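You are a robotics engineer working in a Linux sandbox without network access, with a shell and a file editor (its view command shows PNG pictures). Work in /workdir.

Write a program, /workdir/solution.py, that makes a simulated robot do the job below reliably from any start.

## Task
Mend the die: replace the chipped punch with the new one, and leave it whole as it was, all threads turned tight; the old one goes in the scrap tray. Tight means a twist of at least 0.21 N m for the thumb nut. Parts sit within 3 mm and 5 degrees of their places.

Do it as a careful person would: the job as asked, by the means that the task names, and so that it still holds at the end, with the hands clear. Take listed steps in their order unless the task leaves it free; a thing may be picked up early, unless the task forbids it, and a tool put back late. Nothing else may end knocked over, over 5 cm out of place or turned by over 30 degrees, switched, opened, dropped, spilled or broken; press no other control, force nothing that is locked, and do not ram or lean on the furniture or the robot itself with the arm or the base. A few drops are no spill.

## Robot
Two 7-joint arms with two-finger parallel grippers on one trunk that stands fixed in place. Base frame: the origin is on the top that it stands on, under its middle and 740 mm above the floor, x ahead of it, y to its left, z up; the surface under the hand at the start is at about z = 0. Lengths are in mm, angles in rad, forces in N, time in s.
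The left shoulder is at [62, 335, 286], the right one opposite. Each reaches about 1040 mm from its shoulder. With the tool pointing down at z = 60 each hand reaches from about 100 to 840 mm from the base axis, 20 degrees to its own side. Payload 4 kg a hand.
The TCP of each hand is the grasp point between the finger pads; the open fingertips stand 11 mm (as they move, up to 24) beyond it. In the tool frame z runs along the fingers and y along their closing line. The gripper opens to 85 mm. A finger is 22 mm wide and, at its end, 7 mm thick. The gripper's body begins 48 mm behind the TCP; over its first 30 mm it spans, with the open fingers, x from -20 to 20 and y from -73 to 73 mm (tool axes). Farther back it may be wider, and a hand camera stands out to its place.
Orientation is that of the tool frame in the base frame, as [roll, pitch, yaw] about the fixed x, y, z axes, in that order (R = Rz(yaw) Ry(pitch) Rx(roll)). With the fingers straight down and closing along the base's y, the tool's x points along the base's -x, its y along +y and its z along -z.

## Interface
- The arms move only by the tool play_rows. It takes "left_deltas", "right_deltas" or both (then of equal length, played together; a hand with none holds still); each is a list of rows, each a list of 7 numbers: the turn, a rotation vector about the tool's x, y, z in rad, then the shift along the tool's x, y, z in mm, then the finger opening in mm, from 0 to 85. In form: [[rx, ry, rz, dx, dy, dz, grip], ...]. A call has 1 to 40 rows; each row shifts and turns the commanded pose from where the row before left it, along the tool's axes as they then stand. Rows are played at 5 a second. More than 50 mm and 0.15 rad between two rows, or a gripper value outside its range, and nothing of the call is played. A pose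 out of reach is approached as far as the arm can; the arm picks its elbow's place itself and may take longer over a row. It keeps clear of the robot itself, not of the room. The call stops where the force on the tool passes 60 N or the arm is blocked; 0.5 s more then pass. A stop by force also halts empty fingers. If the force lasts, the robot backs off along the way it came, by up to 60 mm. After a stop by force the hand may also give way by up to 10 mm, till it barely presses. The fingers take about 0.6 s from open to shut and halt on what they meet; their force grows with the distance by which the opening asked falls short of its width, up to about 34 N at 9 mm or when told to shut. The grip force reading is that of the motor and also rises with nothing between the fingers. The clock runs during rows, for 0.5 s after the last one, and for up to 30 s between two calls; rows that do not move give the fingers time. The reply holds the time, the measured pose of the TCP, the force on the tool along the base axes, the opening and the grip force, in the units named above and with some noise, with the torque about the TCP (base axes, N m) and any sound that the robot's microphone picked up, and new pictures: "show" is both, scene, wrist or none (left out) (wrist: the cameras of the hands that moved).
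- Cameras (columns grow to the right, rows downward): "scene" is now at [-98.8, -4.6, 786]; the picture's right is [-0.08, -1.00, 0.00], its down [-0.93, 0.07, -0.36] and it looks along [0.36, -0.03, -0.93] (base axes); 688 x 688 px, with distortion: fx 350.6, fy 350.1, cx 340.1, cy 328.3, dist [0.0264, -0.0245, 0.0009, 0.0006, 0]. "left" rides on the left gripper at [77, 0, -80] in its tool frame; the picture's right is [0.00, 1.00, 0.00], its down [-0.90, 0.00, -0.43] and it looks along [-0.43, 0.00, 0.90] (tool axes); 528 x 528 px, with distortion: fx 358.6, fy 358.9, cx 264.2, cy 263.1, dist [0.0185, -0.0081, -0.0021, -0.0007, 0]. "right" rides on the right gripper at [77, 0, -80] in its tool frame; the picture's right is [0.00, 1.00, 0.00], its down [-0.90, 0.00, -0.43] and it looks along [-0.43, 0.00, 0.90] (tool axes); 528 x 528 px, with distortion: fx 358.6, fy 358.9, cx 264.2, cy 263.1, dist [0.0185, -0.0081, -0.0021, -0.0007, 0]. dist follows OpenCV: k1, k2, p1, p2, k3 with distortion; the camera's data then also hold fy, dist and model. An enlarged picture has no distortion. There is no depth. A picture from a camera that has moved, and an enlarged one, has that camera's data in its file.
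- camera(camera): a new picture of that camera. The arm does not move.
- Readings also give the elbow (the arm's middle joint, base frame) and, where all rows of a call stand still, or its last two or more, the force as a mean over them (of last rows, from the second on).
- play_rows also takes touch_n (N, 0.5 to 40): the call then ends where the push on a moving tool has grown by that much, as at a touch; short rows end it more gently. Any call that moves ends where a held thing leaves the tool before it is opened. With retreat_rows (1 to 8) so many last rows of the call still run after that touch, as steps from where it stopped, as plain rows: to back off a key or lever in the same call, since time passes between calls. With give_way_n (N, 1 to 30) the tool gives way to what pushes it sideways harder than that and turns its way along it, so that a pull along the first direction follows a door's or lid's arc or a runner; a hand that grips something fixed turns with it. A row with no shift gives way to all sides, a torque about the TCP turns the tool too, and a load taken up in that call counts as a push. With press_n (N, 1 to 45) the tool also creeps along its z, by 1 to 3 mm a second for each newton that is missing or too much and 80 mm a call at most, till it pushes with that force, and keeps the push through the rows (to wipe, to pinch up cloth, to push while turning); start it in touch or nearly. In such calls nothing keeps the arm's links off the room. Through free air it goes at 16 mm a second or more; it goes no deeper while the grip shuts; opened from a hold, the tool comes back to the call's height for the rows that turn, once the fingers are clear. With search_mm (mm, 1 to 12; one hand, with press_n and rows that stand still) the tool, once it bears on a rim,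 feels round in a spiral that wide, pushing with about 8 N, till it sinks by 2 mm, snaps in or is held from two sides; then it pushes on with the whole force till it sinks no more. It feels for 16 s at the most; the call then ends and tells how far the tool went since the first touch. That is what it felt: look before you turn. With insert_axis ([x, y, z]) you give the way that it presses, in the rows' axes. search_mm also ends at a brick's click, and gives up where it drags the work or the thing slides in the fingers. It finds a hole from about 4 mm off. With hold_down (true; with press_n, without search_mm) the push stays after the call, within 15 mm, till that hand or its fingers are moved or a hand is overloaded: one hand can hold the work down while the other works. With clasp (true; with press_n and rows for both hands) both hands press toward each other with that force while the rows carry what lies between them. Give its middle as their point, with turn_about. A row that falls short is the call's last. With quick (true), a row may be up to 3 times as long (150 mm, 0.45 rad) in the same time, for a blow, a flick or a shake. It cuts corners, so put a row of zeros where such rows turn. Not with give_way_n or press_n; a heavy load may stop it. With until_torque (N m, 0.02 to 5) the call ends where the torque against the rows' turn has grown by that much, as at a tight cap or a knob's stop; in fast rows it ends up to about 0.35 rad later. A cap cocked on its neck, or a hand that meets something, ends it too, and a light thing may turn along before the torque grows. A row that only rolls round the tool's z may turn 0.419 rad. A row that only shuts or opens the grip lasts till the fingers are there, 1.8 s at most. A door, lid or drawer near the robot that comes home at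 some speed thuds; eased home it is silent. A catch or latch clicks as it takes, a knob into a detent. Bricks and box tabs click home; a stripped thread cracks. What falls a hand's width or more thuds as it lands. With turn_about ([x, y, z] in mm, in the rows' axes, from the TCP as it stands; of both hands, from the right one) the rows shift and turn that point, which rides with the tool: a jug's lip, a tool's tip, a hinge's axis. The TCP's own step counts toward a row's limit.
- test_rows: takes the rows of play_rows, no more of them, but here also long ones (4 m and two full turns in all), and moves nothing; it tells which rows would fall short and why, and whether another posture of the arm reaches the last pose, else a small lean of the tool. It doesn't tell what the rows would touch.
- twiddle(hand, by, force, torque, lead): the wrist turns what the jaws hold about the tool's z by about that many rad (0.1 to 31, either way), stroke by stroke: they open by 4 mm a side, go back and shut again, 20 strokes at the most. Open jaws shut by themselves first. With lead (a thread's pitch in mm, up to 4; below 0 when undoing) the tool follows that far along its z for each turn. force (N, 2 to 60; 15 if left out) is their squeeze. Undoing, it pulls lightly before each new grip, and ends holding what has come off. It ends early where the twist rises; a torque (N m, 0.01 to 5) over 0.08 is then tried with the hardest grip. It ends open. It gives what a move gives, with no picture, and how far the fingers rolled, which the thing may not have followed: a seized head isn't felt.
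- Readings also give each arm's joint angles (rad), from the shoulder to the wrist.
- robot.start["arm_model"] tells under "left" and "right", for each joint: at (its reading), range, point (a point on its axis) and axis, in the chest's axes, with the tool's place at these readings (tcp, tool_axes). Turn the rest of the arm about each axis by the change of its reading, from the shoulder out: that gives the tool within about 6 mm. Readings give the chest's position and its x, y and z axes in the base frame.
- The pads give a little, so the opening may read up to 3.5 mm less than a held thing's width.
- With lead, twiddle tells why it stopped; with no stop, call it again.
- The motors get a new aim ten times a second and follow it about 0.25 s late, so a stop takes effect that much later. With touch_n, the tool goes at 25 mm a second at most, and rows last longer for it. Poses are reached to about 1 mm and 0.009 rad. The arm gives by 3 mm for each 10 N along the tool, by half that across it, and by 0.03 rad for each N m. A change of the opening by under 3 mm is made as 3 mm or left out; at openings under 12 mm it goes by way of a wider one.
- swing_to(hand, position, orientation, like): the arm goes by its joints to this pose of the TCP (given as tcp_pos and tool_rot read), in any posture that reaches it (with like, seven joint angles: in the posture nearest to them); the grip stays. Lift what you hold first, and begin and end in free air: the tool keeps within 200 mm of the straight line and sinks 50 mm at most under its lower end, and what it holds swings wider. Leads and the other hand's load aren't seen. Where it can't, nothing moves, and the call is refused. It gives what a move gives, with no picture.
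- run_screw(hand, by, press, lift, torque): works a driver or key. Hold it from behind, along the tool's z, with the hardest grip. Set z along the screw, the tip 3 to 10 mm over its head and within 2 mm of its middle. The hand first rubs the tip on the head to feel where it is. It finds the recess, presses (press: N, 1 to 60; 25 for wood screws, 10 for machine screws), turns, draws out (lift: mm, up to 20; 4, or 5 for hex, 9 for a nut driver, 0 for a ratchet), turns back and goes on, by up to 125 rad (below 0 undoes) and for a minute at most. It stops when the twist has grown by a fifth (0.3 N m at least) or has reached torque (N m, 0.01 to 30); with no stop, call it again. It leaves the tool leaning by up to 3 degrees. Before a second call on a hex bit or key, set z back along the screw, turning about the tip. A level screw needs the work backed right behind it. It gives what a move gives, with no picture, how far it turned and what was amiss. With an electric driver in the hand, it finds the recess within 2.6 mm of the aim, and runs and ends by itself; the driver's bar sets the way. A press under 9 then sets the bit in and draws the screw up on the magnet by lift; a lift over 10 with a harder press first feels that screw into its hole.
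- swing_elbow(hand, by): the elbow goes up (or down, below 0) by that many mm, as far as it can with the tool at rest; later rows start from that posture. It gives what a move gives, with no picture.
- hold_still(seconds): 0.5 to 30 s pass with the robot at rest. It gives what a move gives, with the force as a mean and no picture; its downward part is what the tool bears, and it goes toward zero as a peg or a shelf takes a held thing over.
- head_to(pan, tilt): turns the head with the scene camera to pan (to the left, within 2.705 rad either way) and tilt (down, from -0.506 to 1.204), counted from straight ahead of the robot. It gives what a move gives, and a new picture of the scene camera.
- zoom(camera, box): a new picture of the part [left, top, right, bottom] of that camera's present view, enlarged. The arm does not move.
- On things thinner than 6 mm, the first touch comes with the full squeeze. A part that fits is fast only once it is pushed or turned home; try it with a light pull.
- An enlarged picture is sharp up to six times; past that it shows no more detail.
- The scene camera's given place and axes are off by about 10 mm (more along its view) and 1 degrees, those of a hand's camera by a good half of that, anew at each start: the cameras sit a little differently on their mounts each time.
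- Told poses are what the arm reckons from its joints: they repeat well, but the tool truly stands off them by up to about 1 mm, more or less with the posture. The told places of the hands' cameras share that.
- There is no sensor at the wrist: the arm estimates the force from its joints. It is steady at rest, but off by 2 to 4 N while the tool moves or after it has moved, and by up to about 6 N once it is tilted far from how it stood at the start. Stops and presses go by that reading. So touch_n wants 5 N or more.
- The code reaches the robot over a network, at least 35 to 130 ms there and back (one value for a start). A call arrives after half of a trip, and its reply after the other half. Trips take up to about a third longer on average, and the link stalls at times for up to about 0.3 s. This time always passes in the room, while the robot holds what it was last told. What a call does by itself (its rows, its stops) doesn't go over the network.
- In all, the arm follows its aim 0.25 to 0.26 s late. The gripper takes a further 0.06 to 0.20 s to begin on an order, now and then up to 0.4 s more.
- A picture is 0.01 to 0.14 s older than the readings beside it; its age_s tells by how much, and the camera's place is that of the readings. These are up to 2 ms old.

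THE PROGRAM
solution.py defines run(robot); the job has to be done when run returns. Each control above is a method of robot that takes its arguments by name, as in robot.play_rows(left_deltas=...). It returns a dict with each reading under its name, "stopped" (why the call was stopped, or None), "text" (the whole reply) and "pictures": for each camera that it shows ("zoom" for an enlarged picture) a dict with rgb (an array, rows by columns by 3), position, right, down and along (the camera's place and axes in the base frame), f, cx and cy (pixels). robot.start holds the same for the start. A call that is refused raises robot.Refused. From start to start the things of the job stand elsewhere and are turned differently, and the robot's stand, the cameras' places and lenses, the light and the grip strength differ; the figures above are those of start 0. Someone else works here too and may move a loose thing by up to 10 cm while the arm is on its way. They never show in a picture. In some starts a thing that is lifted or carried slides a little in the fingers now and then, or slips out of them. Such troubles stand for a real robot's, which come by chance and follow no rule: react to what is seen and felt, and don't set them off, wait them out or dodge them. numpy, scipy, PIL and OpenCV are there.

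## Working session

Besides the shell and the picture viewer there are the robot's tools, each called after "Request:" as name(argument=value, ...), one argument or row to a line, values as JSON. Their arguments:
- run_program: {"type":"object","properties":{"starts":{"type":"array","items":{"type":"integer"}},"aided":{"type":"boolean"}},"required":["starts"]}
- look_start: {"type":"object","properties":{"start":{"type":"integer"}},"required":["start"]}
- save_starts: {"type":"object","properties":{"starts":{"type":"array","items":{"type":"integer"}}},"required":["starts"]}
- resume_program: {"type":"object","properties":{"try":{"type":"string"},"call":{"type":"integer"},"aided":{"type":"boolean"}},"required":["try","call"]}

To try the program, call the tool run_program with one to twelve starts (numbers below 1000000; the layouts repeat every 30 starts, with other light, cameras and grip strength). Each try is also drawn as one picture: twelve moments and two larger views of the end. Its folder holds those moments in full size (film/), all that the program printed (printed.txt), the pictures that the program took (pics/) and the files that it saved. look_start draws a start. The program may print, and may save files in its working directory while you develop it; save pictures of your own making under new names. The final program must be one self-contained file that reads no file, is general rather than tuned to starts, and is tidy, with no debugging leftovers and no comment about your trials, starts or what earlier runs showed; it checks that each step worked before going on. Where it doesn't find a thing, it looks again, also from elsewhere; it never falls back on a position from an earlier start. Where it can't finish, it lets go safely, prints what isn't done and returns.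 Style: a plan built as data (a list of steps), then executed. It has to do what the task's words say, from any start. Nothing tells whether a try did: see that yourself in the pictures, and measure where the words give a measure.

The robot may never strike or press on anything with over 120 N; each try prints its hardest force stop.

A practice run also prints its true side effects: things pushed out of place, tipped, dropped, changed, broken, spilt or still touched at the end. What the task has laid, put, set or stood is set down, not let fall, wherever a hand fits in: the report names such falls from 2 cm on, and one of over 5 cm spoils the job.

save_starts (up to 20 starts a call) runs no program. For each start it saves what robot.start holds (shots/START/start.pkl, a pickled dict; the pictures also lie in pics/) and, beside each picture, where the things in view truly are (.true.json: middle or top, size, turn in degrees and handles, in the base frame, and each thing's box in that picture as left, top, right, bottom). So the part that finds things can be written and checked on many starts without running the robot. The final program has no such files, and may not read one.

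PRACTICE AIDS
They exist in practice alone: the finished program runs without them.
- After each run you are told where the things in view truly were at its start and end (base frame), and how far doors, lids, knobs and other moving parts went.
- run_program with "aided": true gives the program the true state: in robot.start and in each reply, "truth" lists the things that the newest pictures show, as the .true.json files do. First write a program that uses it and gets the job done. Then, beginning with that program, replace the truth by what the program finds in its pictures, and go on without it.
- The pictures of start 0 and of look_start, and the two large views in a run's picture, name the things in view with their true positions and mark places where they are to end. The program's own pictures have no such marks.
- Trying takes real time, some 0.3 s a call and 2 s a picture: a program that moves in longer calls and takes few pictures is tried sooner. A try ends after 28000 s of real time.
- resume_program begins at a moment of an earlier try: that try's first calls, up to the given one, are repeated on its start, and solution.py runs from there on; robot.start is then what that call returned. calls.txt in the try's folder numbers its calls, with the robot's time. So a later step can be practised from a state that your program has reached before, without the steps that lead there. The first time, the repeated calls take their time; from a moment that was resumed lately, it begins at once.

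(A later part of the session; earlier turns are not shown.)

```bash
cd /workdir; cat src/d_arm.py
```

```text
# ---------------------------------------------------------------------------------------- arms

def hand_balls(gap):
    """Balls (x, y, z, radius) in the tool frame that cover the gripper, its camera and the wrist."""
    tip, half, balls = fingertip(gap), gap / 2, []
    for side in (-1, 1):
        balls += [(x, side * (half + 4), tip - back, 4.5) for x in (-7, 0, 7) for back in (4.5, 12, 20)]
        balls += [(x, side * (half + out), tip - back, radius) for x in (-5, 5)
                  for out, back, radius in ((8, 29, 8.5), (15, 39, 10))]
        balls += [(0, side * (half + 19), tip - 53, 16), (0, side * (half / 2 + 36), -50, 18),
                  (0, side * 47, -72, 23), (0, side * (half / 2 + 10), -44, 15), (-48, side * 22, -162, 30)]
    balls += [(0, 0, -70, 23), (82, 0, -92, 26), (50, 0, -118, 20), (0, 0, -112, 42)]
    return np.array(balls + [(0, 0, z, 47) for z in (-150, -190, -230, -270)])


def balls_at(frame, balls):
    centres = placed(frame, balls[:, :3])
    return np.concatenate([centres, np.broadcast_to(balls[:, 3:], centres.shape[:-1] + (1,))], -1)


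class Chain:
    """The joints of one arm.  Every method takes many postures at once."""

    def __init__(self, model, chest):
        self.rest_angles, self.limits = np.array(model['at']), np.array(model['range'])
        self.points, self.axes = np.add(model['point'], chest), unit(np.array(model['axis']))
        self.tool = pose(np.add(model['tcp'], chest), turn(turn_of(np.array(model['tool_axes']).T)))
        self.cross = np.cross(np.eye(3), self.axes[:, None])
        self.shoulder = self.points[1]

    def forward(self, angles):
        """The tool's pose, and a point on each joint's axis with the direction of that axis."""
        change = (angles - self.rest_angles)[..., None, None]
        turns = np.eye(3) + np.sin(change) * self.cross + (1 - np.cos(change)) * (self.cross @ self.cross)
        axes, shift, points, directions = np.eye(3), np.zeros(angles.shape[:-1] + (3,)), [], []
        for joint, (point, axis) in enumerate(zip(self.points, self.axes)):
            points.append(axes @ point + shift)
            axes = axes @ turns[..., joint, :, :]
            directions.append(axes @ axis)
            shift = points[-1] - axes @ point
        return pose(shift, axes) @ self.tool, np.stack(points, -2), np.stack(directions, -2)

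    def toward(self, angles, goals):
        """One least-motion step of the joints toward the goals, and how far off the tool was."""
        tool, points, axes = self.forward(angles)
        twist = turn_of(goals[..., :3, :3] @ np.swapaxes(tool[..., :3, :3], -1, -2))
        error = np.concatenate([(goals - tool)[..., :3, 3] / 1000, twist], -1)
        rates = np.concatenate([np.cross(axes, tool[..., None, :3, 3] - points) / 1000, axes], -1)
        step = rates @ np.linalg.solve(np.swapaxes(rates, -1, -2) @ rates + 1e-5 * np.eye(6), error[..., None])
        step = step[..., 0] / np.maximum(1, np.abs(step).max((-1, -2))[..., None] / .4)
        return angles + step, norm(error, axis=-1)

    def balls(self, angles, carried):
        """Balls that cover the arm's links and what is given in the tool's frame."""
        tool, points, _ = self.forward(angles)
        shoulder, elbow, wrist = (points[..., joint, None, :] for joint in (1, 3, 5))
        centres = np.concatenate([shoulder + (elbow - shoulder) * np.linspace(0, 1, 9)[:, None],
                                  elbow + (wrist - elbow) * np.linspace(0, 1, 7)[1:, None]], -2)
        links = np.concatenate([centres, np.full(centres.shape[:-1] + (1,), 54.)], -1)
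        return np.concatenate([links, balls_at(tool, carried)], -2)

    def strain(self, angles, error):
        """A cost for coming near the joints' ends; it is infinite where a pose is not reached."""
        spare = np.minimum(angles - self.limits[:, 0], self.limits[:, 1] - angles)
        cost = 100 * np.maximum(.25 - spare, 0).sum(-1) + 60 * np.maximum(.8 - angles[..., 3], 0)
        return np.where((error < .004) & (spare.min(-1) > .03) & (angles[..., 3] > .35), cost, np.inf)


def clearances(balls, obstacles):
    """For each set of balls, its distance from the bench and from each obstacle."""
    centres, radii = balls[..., 3:, :3], balls[..., 3:, 3]
    gaps = [centres[..., 2]] + [thing.distance(centres) - thing.doubt for thing in obstacles]
    return np.stack([(gap - radii).min(-1) for gap in gaps], -1)


def crowding(gaps):
    return (np.clip(25 - gaps, 0, 25) ** 2).sum(-1) / 25


def line(start, end, pace=30, winding=0, bulge=0):
    """The poses that lead from start to end, one for each row; the way may bow to the side."""
    way = end[:3, 3] - start[:3, 3]
    spin = wrapped(heading(end) - heading(start)) + winding
    tilt = turn_of(start[:3, :3].T @ turn(-spin * UP) @ end[:3, :3])
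    count = int(max(np.hypot(norm(way), np.pi * bulge) / pace, np.hypot(spin, 1.3 * norm(tilt)) / .135)) + 1
    share = np.arange(1, count + 1)[:, None] / count
    bow = bulge * np.sin(np.pi * share) * unit(np.cross(UP, way))
    return pose(start[:3, 3] + share * way + bow, turn(share * spin * UP) @ start[:3, :3] @ turn(share * tilt))


def routes(start, goal, bulges):
    """Paths that rise, cross over and come down to the goal, with a halt at each corner."""
    spin = wrapped(heading(goal) - heading(start))
    heights = sorted({max(height, min(start[2, 3], goal[2, 3])) for height in (0, 170, 210, 270, 340, 420)})
    for height, bulge, winding in itertools.product(heights, bulges, (0, -np.copysign(2 * np.pi, spin))):
        out, over = (raised(end, max(height - end[2, 3], 0)) for end in (start, goal))
        yield np.concatenate([line(start, out), [out], line(out, over, 30, winding, bulge), [over], line(over, goal)])


class Link:
    """The robot's controls, and its newest readings."""

    def __init__(self, robot):
        self.robot, self.readings = robot, dict(robot.start)

    def call(self, control, **arguments):
        try:
            reply = getattr(self.robot, control)(**arguments)
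        except self.robot.Refused as refusal:
            raise Mishap(f'{control} was refused: {refusal}') from None
        self.readings.update(reply)
        return reply


class Arm:
    """One arm with its gripper and its camera."""
    known = True

    def __init__(self, link, name):
        self.link, self.name = link, name
        self.chain = Chain(link.readings['arm_model'][name], link.readings['chest position'])
        self.camera = Camera(link, name, doubt=15)
        self.mount = inv(self.pose) @ camera_pose(link.readings['pictures'][name])
        self.grip = self.opening = 85.
        self.load, self.resting = None, False
        self.elbow_up = self.reading('joint angles')

    def reading(self, what):
        return np.array(self.link.readings[f'{self.name}_{what}'], float)

    @property
    def pose(self):
        return pose(self.reading('tcp_pos'), Rotation.from_euler('xyz', self.reading('tool_rot')).as_matrix())

    def carried(self, gap=None):
        """The balls of the hand and of what it holds, in the tool's frame."""
        hand = hand_balls(self.reading('finger_gap') if gap is None else gap)
        return np.vstack([hand, balls_at(self.load.local, self.load.balls())]) if self.load else hand

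    def balls(self):
        return self.chain.balls(self.reading('joint angles'), hand_balls(self.reading('finger_gap')))

    def shape(self):
        """The arm as obstacles to the other one."""
        tool, points, _ = self.chain.forward(self.reading('joint angles'))
        things = [Thing('hand', (rod(220, -190, 30), rod(110, -360, -190)), tool, doubt=10)]
        for start, end in (points[[1, 3]], points[[3, 5]]):
            along = unit(end - start)
            side = unit(np.cross(along, EAST + .1 * NORTH))
            frame = pose(start, np.column_stack([side, np.cross(along, side), along]))
            things.append(Thing('link', (rod(116, 30, norm(end - start) + 50),), frame, doubt=5))
        return things

    # Planning

    def rate(self, goals, carried, obstacles):
        """The cost of standing at each goal with the elbow up; it is infinite where that cannot be."""
        tool, points, axes = self.chain.forward(self.elbow_up)
        wrists = goals[:, :3, 3] - norm(points[5] - tool[:3, 3]) * goals[:, :3, 2] - points[1]
        swing = wrapped(bearing(wrists) - bearing(points[5] - points[1]))
        angles = np.tile(self.elbow_up, (len(goals), 1))
        angles[:, 0] += swing * np.sign(axes[0, 2])
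        angles[:, 6] += (heading(goals) - heading(tool) - swing) * np.sign(axes[6, 2])
        for _ in range(12):
            angles, error = self.chain.toward(angles, goals)
        angles[:, 6] = wrapped(angles[:, 6])
        cost = self.chain.strain(angles, error) + 2 * np.abs(angles[:, 6])
        able = np.isfinite(cost)
        gaps = clearances(self.chain.balls(angles[able], carried), obstacles)
        cost[able] += np.where(gaps.min(-1) > 0, crowding(gaps), np.inf)
        return cost

    def foresee(self, paths, carried, obstacles):
        """The cost of each row of each path, by following the paths as the arm would."""
        angles = np.tile(self.reading('joint angles'), (len(paths), 1))
        allowed = np.minimum(clearances(self.chain.balls(angles[0], carried), obstacles) - 1.5, 0)
        postures, errors = [angles], []
        for row in range(max(map(len, paths))):
            goals = np.array([path[min(row, len(path) - 1)] for path in paths])
            angles, error = self.chain.toward(self.chain.toward(angles, goals)[0], goals)
            postures.append(angles)
            errors.append(error / 3)
        postures, costs = np.stack(postures, 1), []
        for path, angles, error in zip(paths, postures, np.transpose(errors)):
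            before, angles = angles[:len(path)], angles[1:len(path) + 1]
            cost = 1 + self.chain.strain(angles, error[:len(path)]) / 20
            count = np.argmax(np.append(np.isinf(cost), True))
            halves = np.stack([(before + angles) / 2, angles])[:, :count]
            gaps = clearances(self.chain.balls(halves, carried), obstacles).min(0)
            cost[:count] += np.where((gaps > allowed).all(-1), crowding(gaps) / 3, np.inf)
            costs.append(cost)
        return costs

    def rows(self, path):
        """The rows that lead along the path; what rounding takes from one is made up in the next."""
        rows, reached = [], self.pose
        for goal in path:
            step = inv(reached) @ goal
            twist, shift = np.round(turn_of(step[:3, :3]), 3), np.round(step[:3, 3], 1)
            reached = reached @ pose(shift, turn(twist))
            rows.append([*twist.tolist(), *shift.tolist(), self.grip])
        return rows

    def accepts(self, path):
        """Whether the robot itself finds that it can follow the path."""
        chosen = np.unique(np.linspace(0, len(path) - 1, 40).round().astype(int))
        reply = self.link.call('test_rows', **{f'{self.name}_deltas': self.rows(path[chosen])})
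        return 'fall short' not in reply['text']

    def free_roll(self, way, gap, obstacles):
        """How far the tool can roll about its axis from here, this way round (1 or -1)."""
        path = self.pose @ spun(way * np.arange(1, 66) / 10)
        count = np.argmax(np.append(np.isinf(self.foresee([path], hand_balls(gap), obstacles)[0]), True))
        while count > 0 and not self.accepts(path[:count]):
            count = max(count - 3, 0)
        return count / 10

    # Moving

    def play(self, rows, **options):
        """Play any number of rows.  Returns why they were stopped, if they were."""
        self.resting = False
        for first in range(0, len(rows), 40):
            reply = self.link.call('play_rows', **{f'{self.name}_deltas': rows[first:first + 40]}, **options)
            if reply['stopped']:
                return reply['stopped']
        return None

    def still(self, count=1):
        return [[0, 0, 0, 0, 0, 0, self.grip]] * count

    def follow(self, path):
        stopped = self.play(self.rows(path) + self.still())
        if stopped:
            raise Mishap(f'the {self.name} arm was stopped: {stopped}')

    def move(self, goal, pace=20):
        self.follow(line(self.pose, goal, pace))

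    def align(self, goal):
        """Go to a goal nearby and trim until the arm reports itself there."""
        for _ in range(4):
            self.move(goal)
            off = inv(self.pose) @ goal
            if norm(off[:2, 3]) < .45 and abs(off[2, 3]) < .7 and norm(turn_of(off[:3, :3])) < .008:
                return

    def feel(self, height, force, pace=2.):
        """Go straight up or down by this height, slowly, unless the tool meets that force first."""
        return self.play(self.rows(line(self.pose, raised(self.pose, height), pace)), touch_n=force)

    def travel(self, goals, obstacles, descent=0):
        """Go through free air to the first goal that can be reached, and that leaves room to descend."""
        for bulges, goal in itertools.product(((0,), (-90, 90, -180, 180, -280, 280)), goals[:5]):
            paths = list(routes(self.pose, goal, bulges))
            costs = np.array([cost.sum() for cost in self.foresee(paths, self.carried(), obstacles)])
            for best in np.argsort(costs)[:min(3, np.isfinite(costs).sum())]:
                if self.accepts(np.concatenate([paths[best], [raised(goal, -descent)]])):
                    self.follow(paths[best])
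                    return goal
        raise Mishap(f'the {self.name} arm finds no way there')

    def lift_elbow(self):
        shoulder, elbow, wrist = self.chain.forward(self.reading('joint angles'))[1][[1, 3, 5]]
        if abs((elbow - shoulder) @ unit(np.cross(UP, wrist - shoulder))) > 60:
            self.link.call('swing_elbow', hand=self.name, by=300)

    def open(self, gap):
        self.grip = self.opening = float(gap)
        self.play(self.still(2))

    def shut(self, part):
        self.grip = 0.
        self.play(self.still(1))
        self.play(self.still(2))
        if not self.grips(part):
            raise Mishap(f'the fingers did not close on the {part.name}')

    def grips(self, part):
        return -5 < self.reading('finger_gap') - part.breadth < 3

    def roll(self, angle, rise=0., pace=.2, rest=1, **options):
        """Roll about the tool's axis while drawing back along it."""
        count = int(abs(angle) / pace) + 1
        marks = np.round(np.linspace(0, -rise, count + 1), 1)
        rows = [[0, 0, angle / count, 0, 0, float(step), self.grip] for step in np.diff(marks).round(1)]
        return self.play(rows + self.still(rest), **options)
```

```bash
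cd /workdir; cat dev/vlib.py; cat dev/t4.py; cat dev/t1.py; cat dev/e7.py; cat dev/xlib.py; ls runs; ls runs/010_start30 | head -80; cat shots/0/pics/000_scene.true.json
```

```text
import sys,pickle,time,numpy as np,cv2
sys.path.insert(0,'/workdir')
import glob
src=''.join(open(f).read() for f in sorted(glob.glob('/workdir/src/[abc]_*.py')))
exec(compile(src,'src','exec'))
np.set_printoptions(precision=2,suppress=True,linewidth=200)
def finger_balls(gap):
    tip=np.interp(gap,[0,14,30,44,60,85],[24.3,24.4,23.8,22.2,19.3,11]); g=gap/2; b=[]
    for s in(-1,1):
        b+=[(x,s*(g+4),tip-h,4.5) for x in(-7,0,7) for h in(4,11,18,26,33)]
        b+=[(x,s*(g+10),tip-30,7) for x in(-6,6)]+[(x,s*(g+15),tip-40,10) for x in(-5,5)]+[(0,s*(g+20),tip-52,15),(0,s*(g/2+34),-48,18),(0,s*48,-70,22),(0,s*(g/2+8),-42,14)]
    return np.array(b+[(0,0,-68,22)])
def load(f,corr=np.eye(4),h='right'):
    d=pickle.load(open('/workdir/runs/'+f+'.pkl','rb')); r=d[1]
    T=pose(r[h+'_tcp_pos'],Rotation.from_euler('xyz',r[h+'_tool_rot']).as_matrix())
    b=finger_balls(r[h+'_finger_gap']); b[:,:3]=placed(T,b[:,:3])
    v=View(d[0],corr,b); v.tool=T; v.truth=d[2] if len(d)>2 else None; v.name=f
    return v
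def draw(v,things,others=(),k=1,balls=False):
    im=np.ascontiguousarray(cv2.resize(v.rgb,None,fx=k,fy=k,interpolation=cv2.INTER_CUBIC).clip(0,255).astype(np.uint8))
    m=Marks.of(things,v.eye).seen_in(v,list(things)+list(others))
    if len(m):
        miss,cl=m.offsets(v,1.5)
        for p,e,c in zip(v.project(m.points),miss,cl):
            cv2.circle(im,tuple(np.int32(((p+.5)*k-.5)*16)),16,(255,0,255) if abs(e)<.5 and c>.2 else (255,255,255),-1,cv2.LINE_AA,4)
    if balls:
        for b in v.balls:
            if v.pixel_size(b[:3])>0.03: cv2.circle(im,tuple(np.int32(v.project(b[None,:3])[0]*k)),int(b[3]/v.pixel_size(b[:3])*k),(0,255,255),1)
    return im
def sheet(ims,cols,f='/workdir/m.png'):
    while len(ims)%cols: ims=ims+[0*ims[0]]
    cv2.imwrite(f,np.vstack([np.hstack(ims[i:i+cols]) for i in range(0,len(ims),cols)])[...,::-1])
def flat(x,y,yaw=0,z=0): return pose((x,y,z),turn(yaw*UP))
def show(T): return '%7.2f %7.2f %6.2f yaw %7.2f tilt %.2f'%(*T[:3,3],np.degrees(yaw_of(T)),np.degrees(np.arccos(min(1,T[2,2]))))
def stats(vs,things,others):
    for t in things:
        for s in t.solids:
            if not(s.colour or s.flanks): continue
            acc={}
            for v in vs:
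                le=placed(inv(t.pose),v.eye[None])[0]
                n0=0
                m=Marks.of([Thing('',(s,),t.pose)],v.eye)
                for i,c in enumerate(c for c in s.contours(le) if c[3]):
                    mm=m[n0:n0+len(c[0])].seen_in(v,things+others); n0+=len(c[0])
                    if len(mm)>3:
                        e,cl=mm.offsets(v,1.2); ok=cl>.2
                        if ok.sum()>3: acc.setdefault(i,[]).append('%5.2f'%np.median(e[ok])+'/%.2f'%(1.48*np.median(np.abs(e[ok]-np.median(e[ok])))))
            for i in sorted(acc): print(t.name,s.length,s.top,s.x,'c%d'%i,*acc[i])
exec(open('/workdir/dev/vlib.py').read())
import json
def rod_balls(a,b,r,n): return np.c_[np.linspace(a,b,n),np.full(n,r)]
def scene(s):
    st=pickle.load(open(f'/workdir/shots/{s}/start.pkl','rb'))
    b=[Chain(st['arm_model'][h],st['chest position']).balls(np.array(st[h+'_joint angles']),85) for h in('left','right')]
    b+=[rod_balls((60,y,0),(60,y,240),48,6) for y in(-330,330)]+[rod_balls((5,0,102),(-146,0,700),20,30),rod_balls((-68,0,100),(62,0,100),27,7),rod_balls((0,0,10),(0,0,10),47,1)]
    b=np.vstack(b); b[:,3]+=10
    T={t['name']:t for t in json.load(open(f'/workdir/shots/{s}/pics/000_scene.true.json'))['things']}
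    return View(st['pictures']['scene'],np.eye(4),b),T
def whole():
    return [Thing('die',DIE,np.eye(4)),Thing('b',BACKING_PLATE,pose((0,0,70))),Thing('s',SHANK_PLATE,pose((0,0,88)))]+[Thing('n',NUT,pose((x,0,98))) for x in(-52,52)]
if __name__=='__main__':
  ims=[]
  for s in range(30):
    v,T=scene(s); out='%2d'%s; al=[]
    for name,th,post in(('die base',whole(),np.eye(4)),('scrap tray',[Thing('t',TRAY,np.eye(4))],np.eye(4)),('rack',[Thing('r',RACK,np.eye(4))],np.eye(4)),('leaflet',[Thing('l',LEAFLET,np.eye(4))],LEAFLET_STANDING)):
        t0=time.time(); res=[]
        for P in sightings(v,th,[],post):
            shift_all(th,P@inv(th[0].pose)); F=pose(P[:3,3]); k=2 if name=='leaflet' else 1
            search(v,th,[],F,[10*k,10*k,0,0,0,.1]); settle([v],th,[],F,[8,8,0,0,0,.1],reaches=(5,3,3))
            res.append((agreement(v,th,[]),th[0].pose))
        res.sort(key=lambda r:-r[0])
        if not res: out+=' | none'; continue
        shift_all(th,res[0][1]@inv(th[0].pose)); al+=th
        e=res[0][1][:2,3]-(T[name].get('centre',T[name].get('top'))[:2] if name in T else 0)
        out+=' | %4.0f %4.0f %4.0f ag %.2f %.2f %.1fs'%(*e,wrapped(np.degrees(yaw_of(res[0][1]))-(T[name]['yaw'] if name in T else 0),180),res[0][0],res[1][0] if len(res)>1 else 0,time.time()-t0)
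    print(out)
    if s in(1,2,5,11,14,17): im=draw(v,al); im[~v.clear]//=2; ims.append(im[60:560,60:620])
  sheet(ims,3)
exec(open('/workdir/dev/vlib.py').read())
vs=[load('009_start30/'+n) for n in('c0','c0z','c1z','c2z','c3z','c4z')]
D=flat(202,14,np.radians(-140))
die=Thing('die',DIE,D); back=Thing('back',BACKING_PLATE,raised(D,70)); sh=Thing('shank',SHANK_PLATE,raised(D,88))
for v in vs:
    t=time.time(); d=Thing('die',DIE,D); s2=Thing('shank',SHANK_PLATE,raised(D,88)); b2=Thing('back',(Solid(136,44,0,18),),raised(D,70))
    search(v,[d,s2,b2],[],D,[14,14,0,0,0,.08]); a=d.pose
    c=settle([v],[d,s2,b2],[],d.pose,[10,10,0,0,0,.1],[5,5,5,.01,.01,.01])
    print(v.name,show(v.tool),'|',show(a),'|',show(d.pose),c[:3,3],turn_of(c[:3,:3])*57.3,'%.2f'%agreement(v,[d,s2,b2],[]),'%.2fs'%(time.time()-t))
vs=[load('009_start30/'+n) for n in('c0','c0z','c1z','c2z','c3z','c4z')]
b2=Thing('back',(Solid(136,44,0,18),),raised(D,70))
c=settle(vs,[die,sh,b2],[],D,[10,10,0,0,0,.1],[5,5,5,.01,.01,.01],reaches=(8,6,4,3,2,1.2,.8,.8))
print(show(die.pose),c[:3,3],turn_of(c[:3,:3])*57.3,[round(agreement(v,[die,sh,b2],[]),2) for v in vs])
stats(vs,[die,sh],[b2])
pickle.dump(c,open('/workdir/dev/c30.pkl','wb'))
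sheet([draw(v,[die,sh],[b2],balls=v is vs[0]) for v in vs],3)
def run(robot):
    x=H(robot,'right'); L=H(robot,'left')
    x.p=np.array([330,-200,170.]); x.R=down(np.radians(-140))
    Y=np.radians(-140); R=down(Y); C=np.array([201.8,13.3,0.]); ax=np.array([np.cos(Y),np.sin(Y),0]); ay=np.cross(Z,ax)
    L.go([330,480,330],down(np.pi))
    x.go(C+Z*190,R,grip=60)
    x.last=robot.swing_elbow(hand='right',by=300)
    P1=np.array([300,190,0.]);P2=np.array([150,150,0.])
    for name,P,zg,zb in (('shank',P1,111.7,88),('back',P2,95.2,70)):
        x.go(C+Z*150,R,grip=58)
        x.go(C+Z*zg,R,n=5,touch_n=8); x.fingers(30)
        x.go(C+Z*(zg+125-zb),R,step=10)
        x.go(P+Z*(zg+125-zb),R,step=30); x.go(P+Z*(zg-zb+8),R,step=30); x.shot(name+'_low'); x.truth(name);x.go(P+Z*(zg-zb-4),R,n=3,touch_n=6,tag='set');x.shot(name+'_set');x.truth(name)
        x.fingers(58); x.shot(name+'_open');x.truth(name); x.go(P+Z*80,R); x.shot(name+'_park');x.truth(name)
        t=[t for t in x.tr if name in t['name']][0]; P[:2]=t['centre'][:2]
        x.go(P+Z*170,R);x.go(C+Z*170,R)
    x.go(C+Z*150,R,grip=26); x.go(C+Z*96,R,n=6,touch_n=8); x.fingers(0); x.go(C+Z*135,R,step=8); x.go(C+Z*185,R)
    S=np.array([300,-70,0.])
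    x.go(S+Z*185);x.go(S+Z*62);x.go(S+Z*50,n=4,touch_n=5,tag='stand old'); x.fingers(30); x.go(S+Z*100); x.shot('old_stand'); x.truth('chipped');x.go(S+Z*140)
    N=np.array([230,-116,0.]); x.go(N+Z*140); x.go(N+Z*95); x.shot('new_hov'); x.zm(N+Z*30,70,'new_hovz');x.truth('punch'); x.go(N+Z*56,n=5,touch_n=6); x.zm(N+Z*40,70,'new_low'); x.fingers(0,'shut')
    x.go(N+Z*185); x.zm(N+Z*150,80,'new_held'); x.truth('punch'); x.go(C+Z*185); x.go(C+Z*135); x.zm(C+Z*95,90,'new_over')
    def tries(name,ztop,zend,offs):
        for o in offs:
            p=C+o[0]*ax+o[1]*ay
            x.go(p+Z*ztop,R,step=15); x.go(p+Z*(zend-3),R,step=4,touch_n=8,tag='%s %s'%(name,o)); x.shot('%s_%g_%g'%(name,*o)); x.truth(name,'die b')
    tries('punch',132,96,[(0,2.5),(1.5,0),(0,0)])
    x.fingers(26); x.go(C+Z*150); x.zm(C+Z*80,90,'new_in'); x.truth('punch')
    for name,P,zg,zb in (('back',P2,95.2,70),('shank',P1,111.7,88)):
        x.go(C+Z*170,R,grip=58); x.go(P+Z*170); x.go(P+Z*60); x.go(P+Z*(zg-zb),n=5,touch_n=8); x.fingers(30,'shut')
        x.go(P+Z*(zg+130-zb),step=30); x.go(C+Z*(zg+130-zb),step=30); x.shot(name+'_over');x.truth(name)
        tries(name,zg+120-zb,zg,[(0,2.5),(1.5,0),(0,0)])
        x.fingers(58); x.go(C+Z*160); x.shot(name+'_in'); x.truth(name)
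    x.go(C+Z*170,grip=44)
    for k,(sg,P) in enumerate(((1,[330,-131,0.]),(-1,[329,-200,0.]))):
        P=np.array(P); N=C+sg*52*ax
        x.go(P+Z*170,R); x.go(P+Z*60); x.zm(P+Z*15,70,'nut%d_hov'%k); x.go(P+Z*25.3,n=4,touch_n=8); x.fingers(20,'shut'); x.go(P+Z*160); x.go(N+Z*160); x.zm(N+Z*130,90,'nut%d_over'%k); x.truth('nut')
        x.play(x.line(x.p,rv=[0,0,-(2.8-x.last['right_joint angles'][6])],rstep=.2)); print(x.last['right_joint angles'])
        x.go(N+Z*145); x.go(N+Z*125,step=3,touch_n=6,tag='nut on'); x.zm(N+Z*120,70,'nut%d_on'%k); x.truth('nut')
        S=6.0
        for i in range(11):
            x.play(x.line(x.p-Z*S*1.25/2/np.pi,rv=[0,0,S],rstep=.2,grip=20),'fwd%d'%i,until_torque=0.3); st=x.last['stopped']
            x.zm(N+Z*115,70,'nut%d_s%d'%(k,i)); x.truth('nut','die b'); 
            if st: break
            x.play([x.row(x.p,x.R,38)]+x.line(x.p,rv=[0,0,-S],rstep=.2)+[x.row(x.p,x.R,38)]+[x.row(x.p,x.R,20)])
        print(x.last['text'][-420:])
        for tq in (0.3,0.4,0.6,0.9):
            x.play([x.row(x.p,x.R,40)]+x.line(x.p,rv=[0,0,-.5],rstep=.2)+[x.row(x.p,x.R,40)]+[x.row(x.p,x.R,0)],'regrip'); y0=x.last['right_tool_rot'][2]
            x.play(x.line(x.p,rv=[0,0,.6],rstep=.03),'tight%g'%tq,until_torque=tq); print('turned',x.last['right_tool_rot'][2]-y0, x.last['text'].split('head pan')[1][22:])
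            x.shot('t%d'%k); x.truth('nut','die b')
            if k==0 and tq>0.35: break
        x.fingers(44); x.go(N+Z*170); x.play(x.line(x.p,rv=[0,0,x.last['right_joint angles'][6]-1.5],rstep=.2))
import numpy as np, cv2, pickle, time
from scipy.spatial.transform import Rotation as Rot
from PIL import Image
Z=np.array([0,0,1.])
def down(yaw, lean=0.0):
    c,s=np.cos(yaw),np.sin(yaw)
    return np.array([[c,s,0],[s,-c,0],[0,0,-1.]])@Rot.from_rotvec([0,-lean,0]).as_matrix()
class H:
    def __init__(s,robot,h):
        s.r=robot; s.h=h; s.last=robot.start; s.grip=min(85,s.last[h+'_finger_gap']); s.p,s.R=s.pose(); s.t0=time.time()
    def pose(s): return np.array(s.last[s.h+'_tcp_pos'],float),Rot.from_euler('xyz',s.last[s.h+'_tool_rot']).as_matrix()
    def row(s,p,R,g):
        rv=np.round(Rot.from_matrix(s.R.T@R).as_rotvec(),3); d=np.round(s.R.T@(p-s.p),1)
        s.p=s.p+s.R@d; s.R=s.R@Rot.from_rotvec(rv).as_matrix(); s.grip=g
        return [*map(float,rv),*map(float,d),float(g)]
    def line(s,p,R=None,grip=None,step=40,n=None,rv=None,rstep=.14):
        p0,R0=s.p,s.R; p=np.array(p,float)
        if rv is None: rv=Rot.from_matrix(R0.T@(R0 if R is None else R)).as_rotvec()
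        rv=np.array(rv,float)
        if n is None:n=int(max(1,np.ceil(np.linalg.norm(p-p0)/step),np.ceil(np.linalg.norm(rv)/rstep)))
        return [s.row(p0+(p-p0)*i/n,R0@Rot.from_rotvec(rv*i/n).as_matrix(),s.grip if grip is None else grip) for i in range(1,n+1)]
    def play(s,rows,tag=None,**k):
        s.last=s.r.play_rows(**{s.h+'_deltas':rows},**k)
        if s.last['stopped'] or 'press_n' in k:
            p,R=s.pose()
            if 'touch_n' in k and abs(rows[-1][2])<.01: s.p=np.r_[s.p[:2],p[2]]
            else: s.p,s.R=p,R
        if tag is not None: s.say(tag)
        return s.last
    def go(s,p,R=None,grip=None,step=40,n=None,tag=None,**k): return s.play(s.line(p,R,grip,step,n),tag,**k)
    def fingers(s,g,tag=None): return s.play([s.row(s.p,s.R,g)],tag)
    def say(s,tag=''):
        r=s.last;h=s.h;f=lambda v:' '.join('%g'%a for a in v)
        print(tag,'t%g'%r['t'],'p',f(r[h+'_tcp_pos']),'F',f(r[h+'_contact_force']),'Tz',r[h+'_ft_torque'][2],'g',r[h+'_finger_gap'],r[h+'_grip_force'],(r['stopped'] or '')[:75], r.get('sound',''))
    def truth(s,*names):
        print('   ',[(t['name'],*t.get('centre',t.get('top')),t['yaw'],t.get('tilt')) for t in s.tr if any(n in t['name'] for n in names)])
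    def save(s,r,key,name):
        s.tr=r.get('truth',[]); pic=r['pictures'][key]
        Image.fromarray(pic['rgb']).save(name+'.png'); pickle.dump((pic,{k:v for k,v in s.last.items() if k!='pictures'},s.tr),open(name+'.pkl','wb'))
    def shot(s,name,cam=None): s.save(s.r.camera(camera=cam or s.h),cam or s.h,name)
    def zm(s,P,half,name):
        p,Rr=s.pose(); d=Rr.T@(np.array(P)-p)-[77,0,-80]; al=d@[-.43,0,.9]
        u=np.clip(264+358*d[1]/al,half,528-half); v=np.clip(263+358*(d@[-.9,0,-.43])/al,half,528-half)
        s.save(s.r.zoom(camera=s.h,box=[int(u-half),int(v-half),int(u+half),int(v+half)]),'zoom',name)
002_start1
004_start0
005_start0
006_start0
007_start13
007_start21
007_start25
008_start0
008_start30
009_start30
010_start30
back_0_0.pkl
back_0_0.png
back_0_2.5.pkl
back_0_2.5.png
back_1.5_0.pkl
back_1.5_0.png
back_in.pkl
back_in.png
back_low.pkl
back_low.png
back_open.pkl
back_open.png
back_over.pkl
back_over.png
back_park.pkl
back_park.png
back_set.pkl
back_set.png
calls.txt
film
film.png
new_held.pkl
new_held.png
new_hov.pkl
new_hov.png
new_hovz.pkl
new_hovz.png
new_in.pkl
new_in.png
new_low.pkl
new_low.png
new_over.pkl
new_over.png
nut0_hov.pkl
nut0_hov.png
nut0_on.pkl
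nut0_on.png
nut0_over.pkl
nut0_over.png
nut0_s0.pkl
nut0_s0.png
nut0_s1.pkl
nut0_s1.png
nut0_s2.pkl
nut0_s2.png
nut0_s3.pkl
nut0_s3.png
nut0_s4.pkl
nut0_s4.png
nut0_s5.pkl
nut0_s5.png
nut0_s6.pkl
nut0_s6.png
nut0_s7.pkl
nut0_s7.png
nut1_hov.pkl
nut1_hov.png
nut1_on.pkl
nut1_on.png
nut1_over.pkl
nut1_over.png
nut1_s0.pkl
nut1_s0.png
nut1_s1.pkl
nut1_s1.png
nut1_s2.pkl
nut1_s2.png
nut1_s3.pkl
nut1_s3.png
nut1_s4.pkl
nut1_s4.png
nut1_s5.pkl
nut1_s5.png
nut1_s6.pkl
nut1_s6.png
old_stand.pkl
old_stand.png
pics
printed.txt
punch_0_0.pkl
{"time_s": 0.0, "things": [{"name": "die base", "centre": [202.0, 14.0, 57.0], "size": [160.0, 96.0, 114.0], "yaw": -140.0, "tilt": 0, "foot_top_z": [0.0, 115.0], "box": [285, 296, 358, 368]}, {"name": "punch plate", "centre": [202.0, 14.0, 65.0], "size": [136.0, 44.0, 10.0], "yaw": -140.0, "tilt": 0, "foot_top_z": [60.0, 70.0], "box": [295, 309, 347, 348]}, {"name": "punch", "centre": [230.0, -116.0, 22.0], "size": [14.0, 14.0, 44.0], "yaw": 126.0, "tilt": 0, "foot_top_z": [0.0, 44.0], "box": [372, 309, 378, 320]}, {"name": "backing plate", "centre": [202.0, 14.0, 79.0], "size": [136.0, 44.0, 18.0], "yaw": -140.0, "tilt": 0, "foot_top_z": [70.0, 88.0], "box": [294, 306, 347, 347]}, {"name": "shank plate", "centre": [202.0, 14.0, 106.0], "size": [136.0, 44.0, 36.0], "yaw": -140.0, "tilt": 0, "foot_top_z": [88.0, 124.0], "box": [294, 291, 347, 345]}, {"name": "thumb nut", "centre": [242.0, 47.0, 105.0], "size": [30.0, 30.0, 15.0], "yaw": -140.0, "tilt": 0, "foot_top_z": [98.0, 113.0], "box": [297, 292, 311, 306]}, {"name": "thumb nut", "centre": [162.0, -19.0, 105.0], "size": [30.0, 30.0, 15.0], "yaw": -140.0, "tilt": 0, "foot_top_z": [98.0, 113.0], "box": [329, 324, 344, 338]}, {"name": "scrap tray", "top": [123.0, -172.0, 4.0], "size": [120.0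, 90.0], "yaw": -17.0}, {"name": "leaflet", "centre": [510.0, -52.0, 133.0], "size": [420.0, 193.0, 265.0], "yaw": -104.0, "tilt": 0, "foot_top_z": [0.0, 265.0], "box": [254, 120, 447, 269]}]}
```

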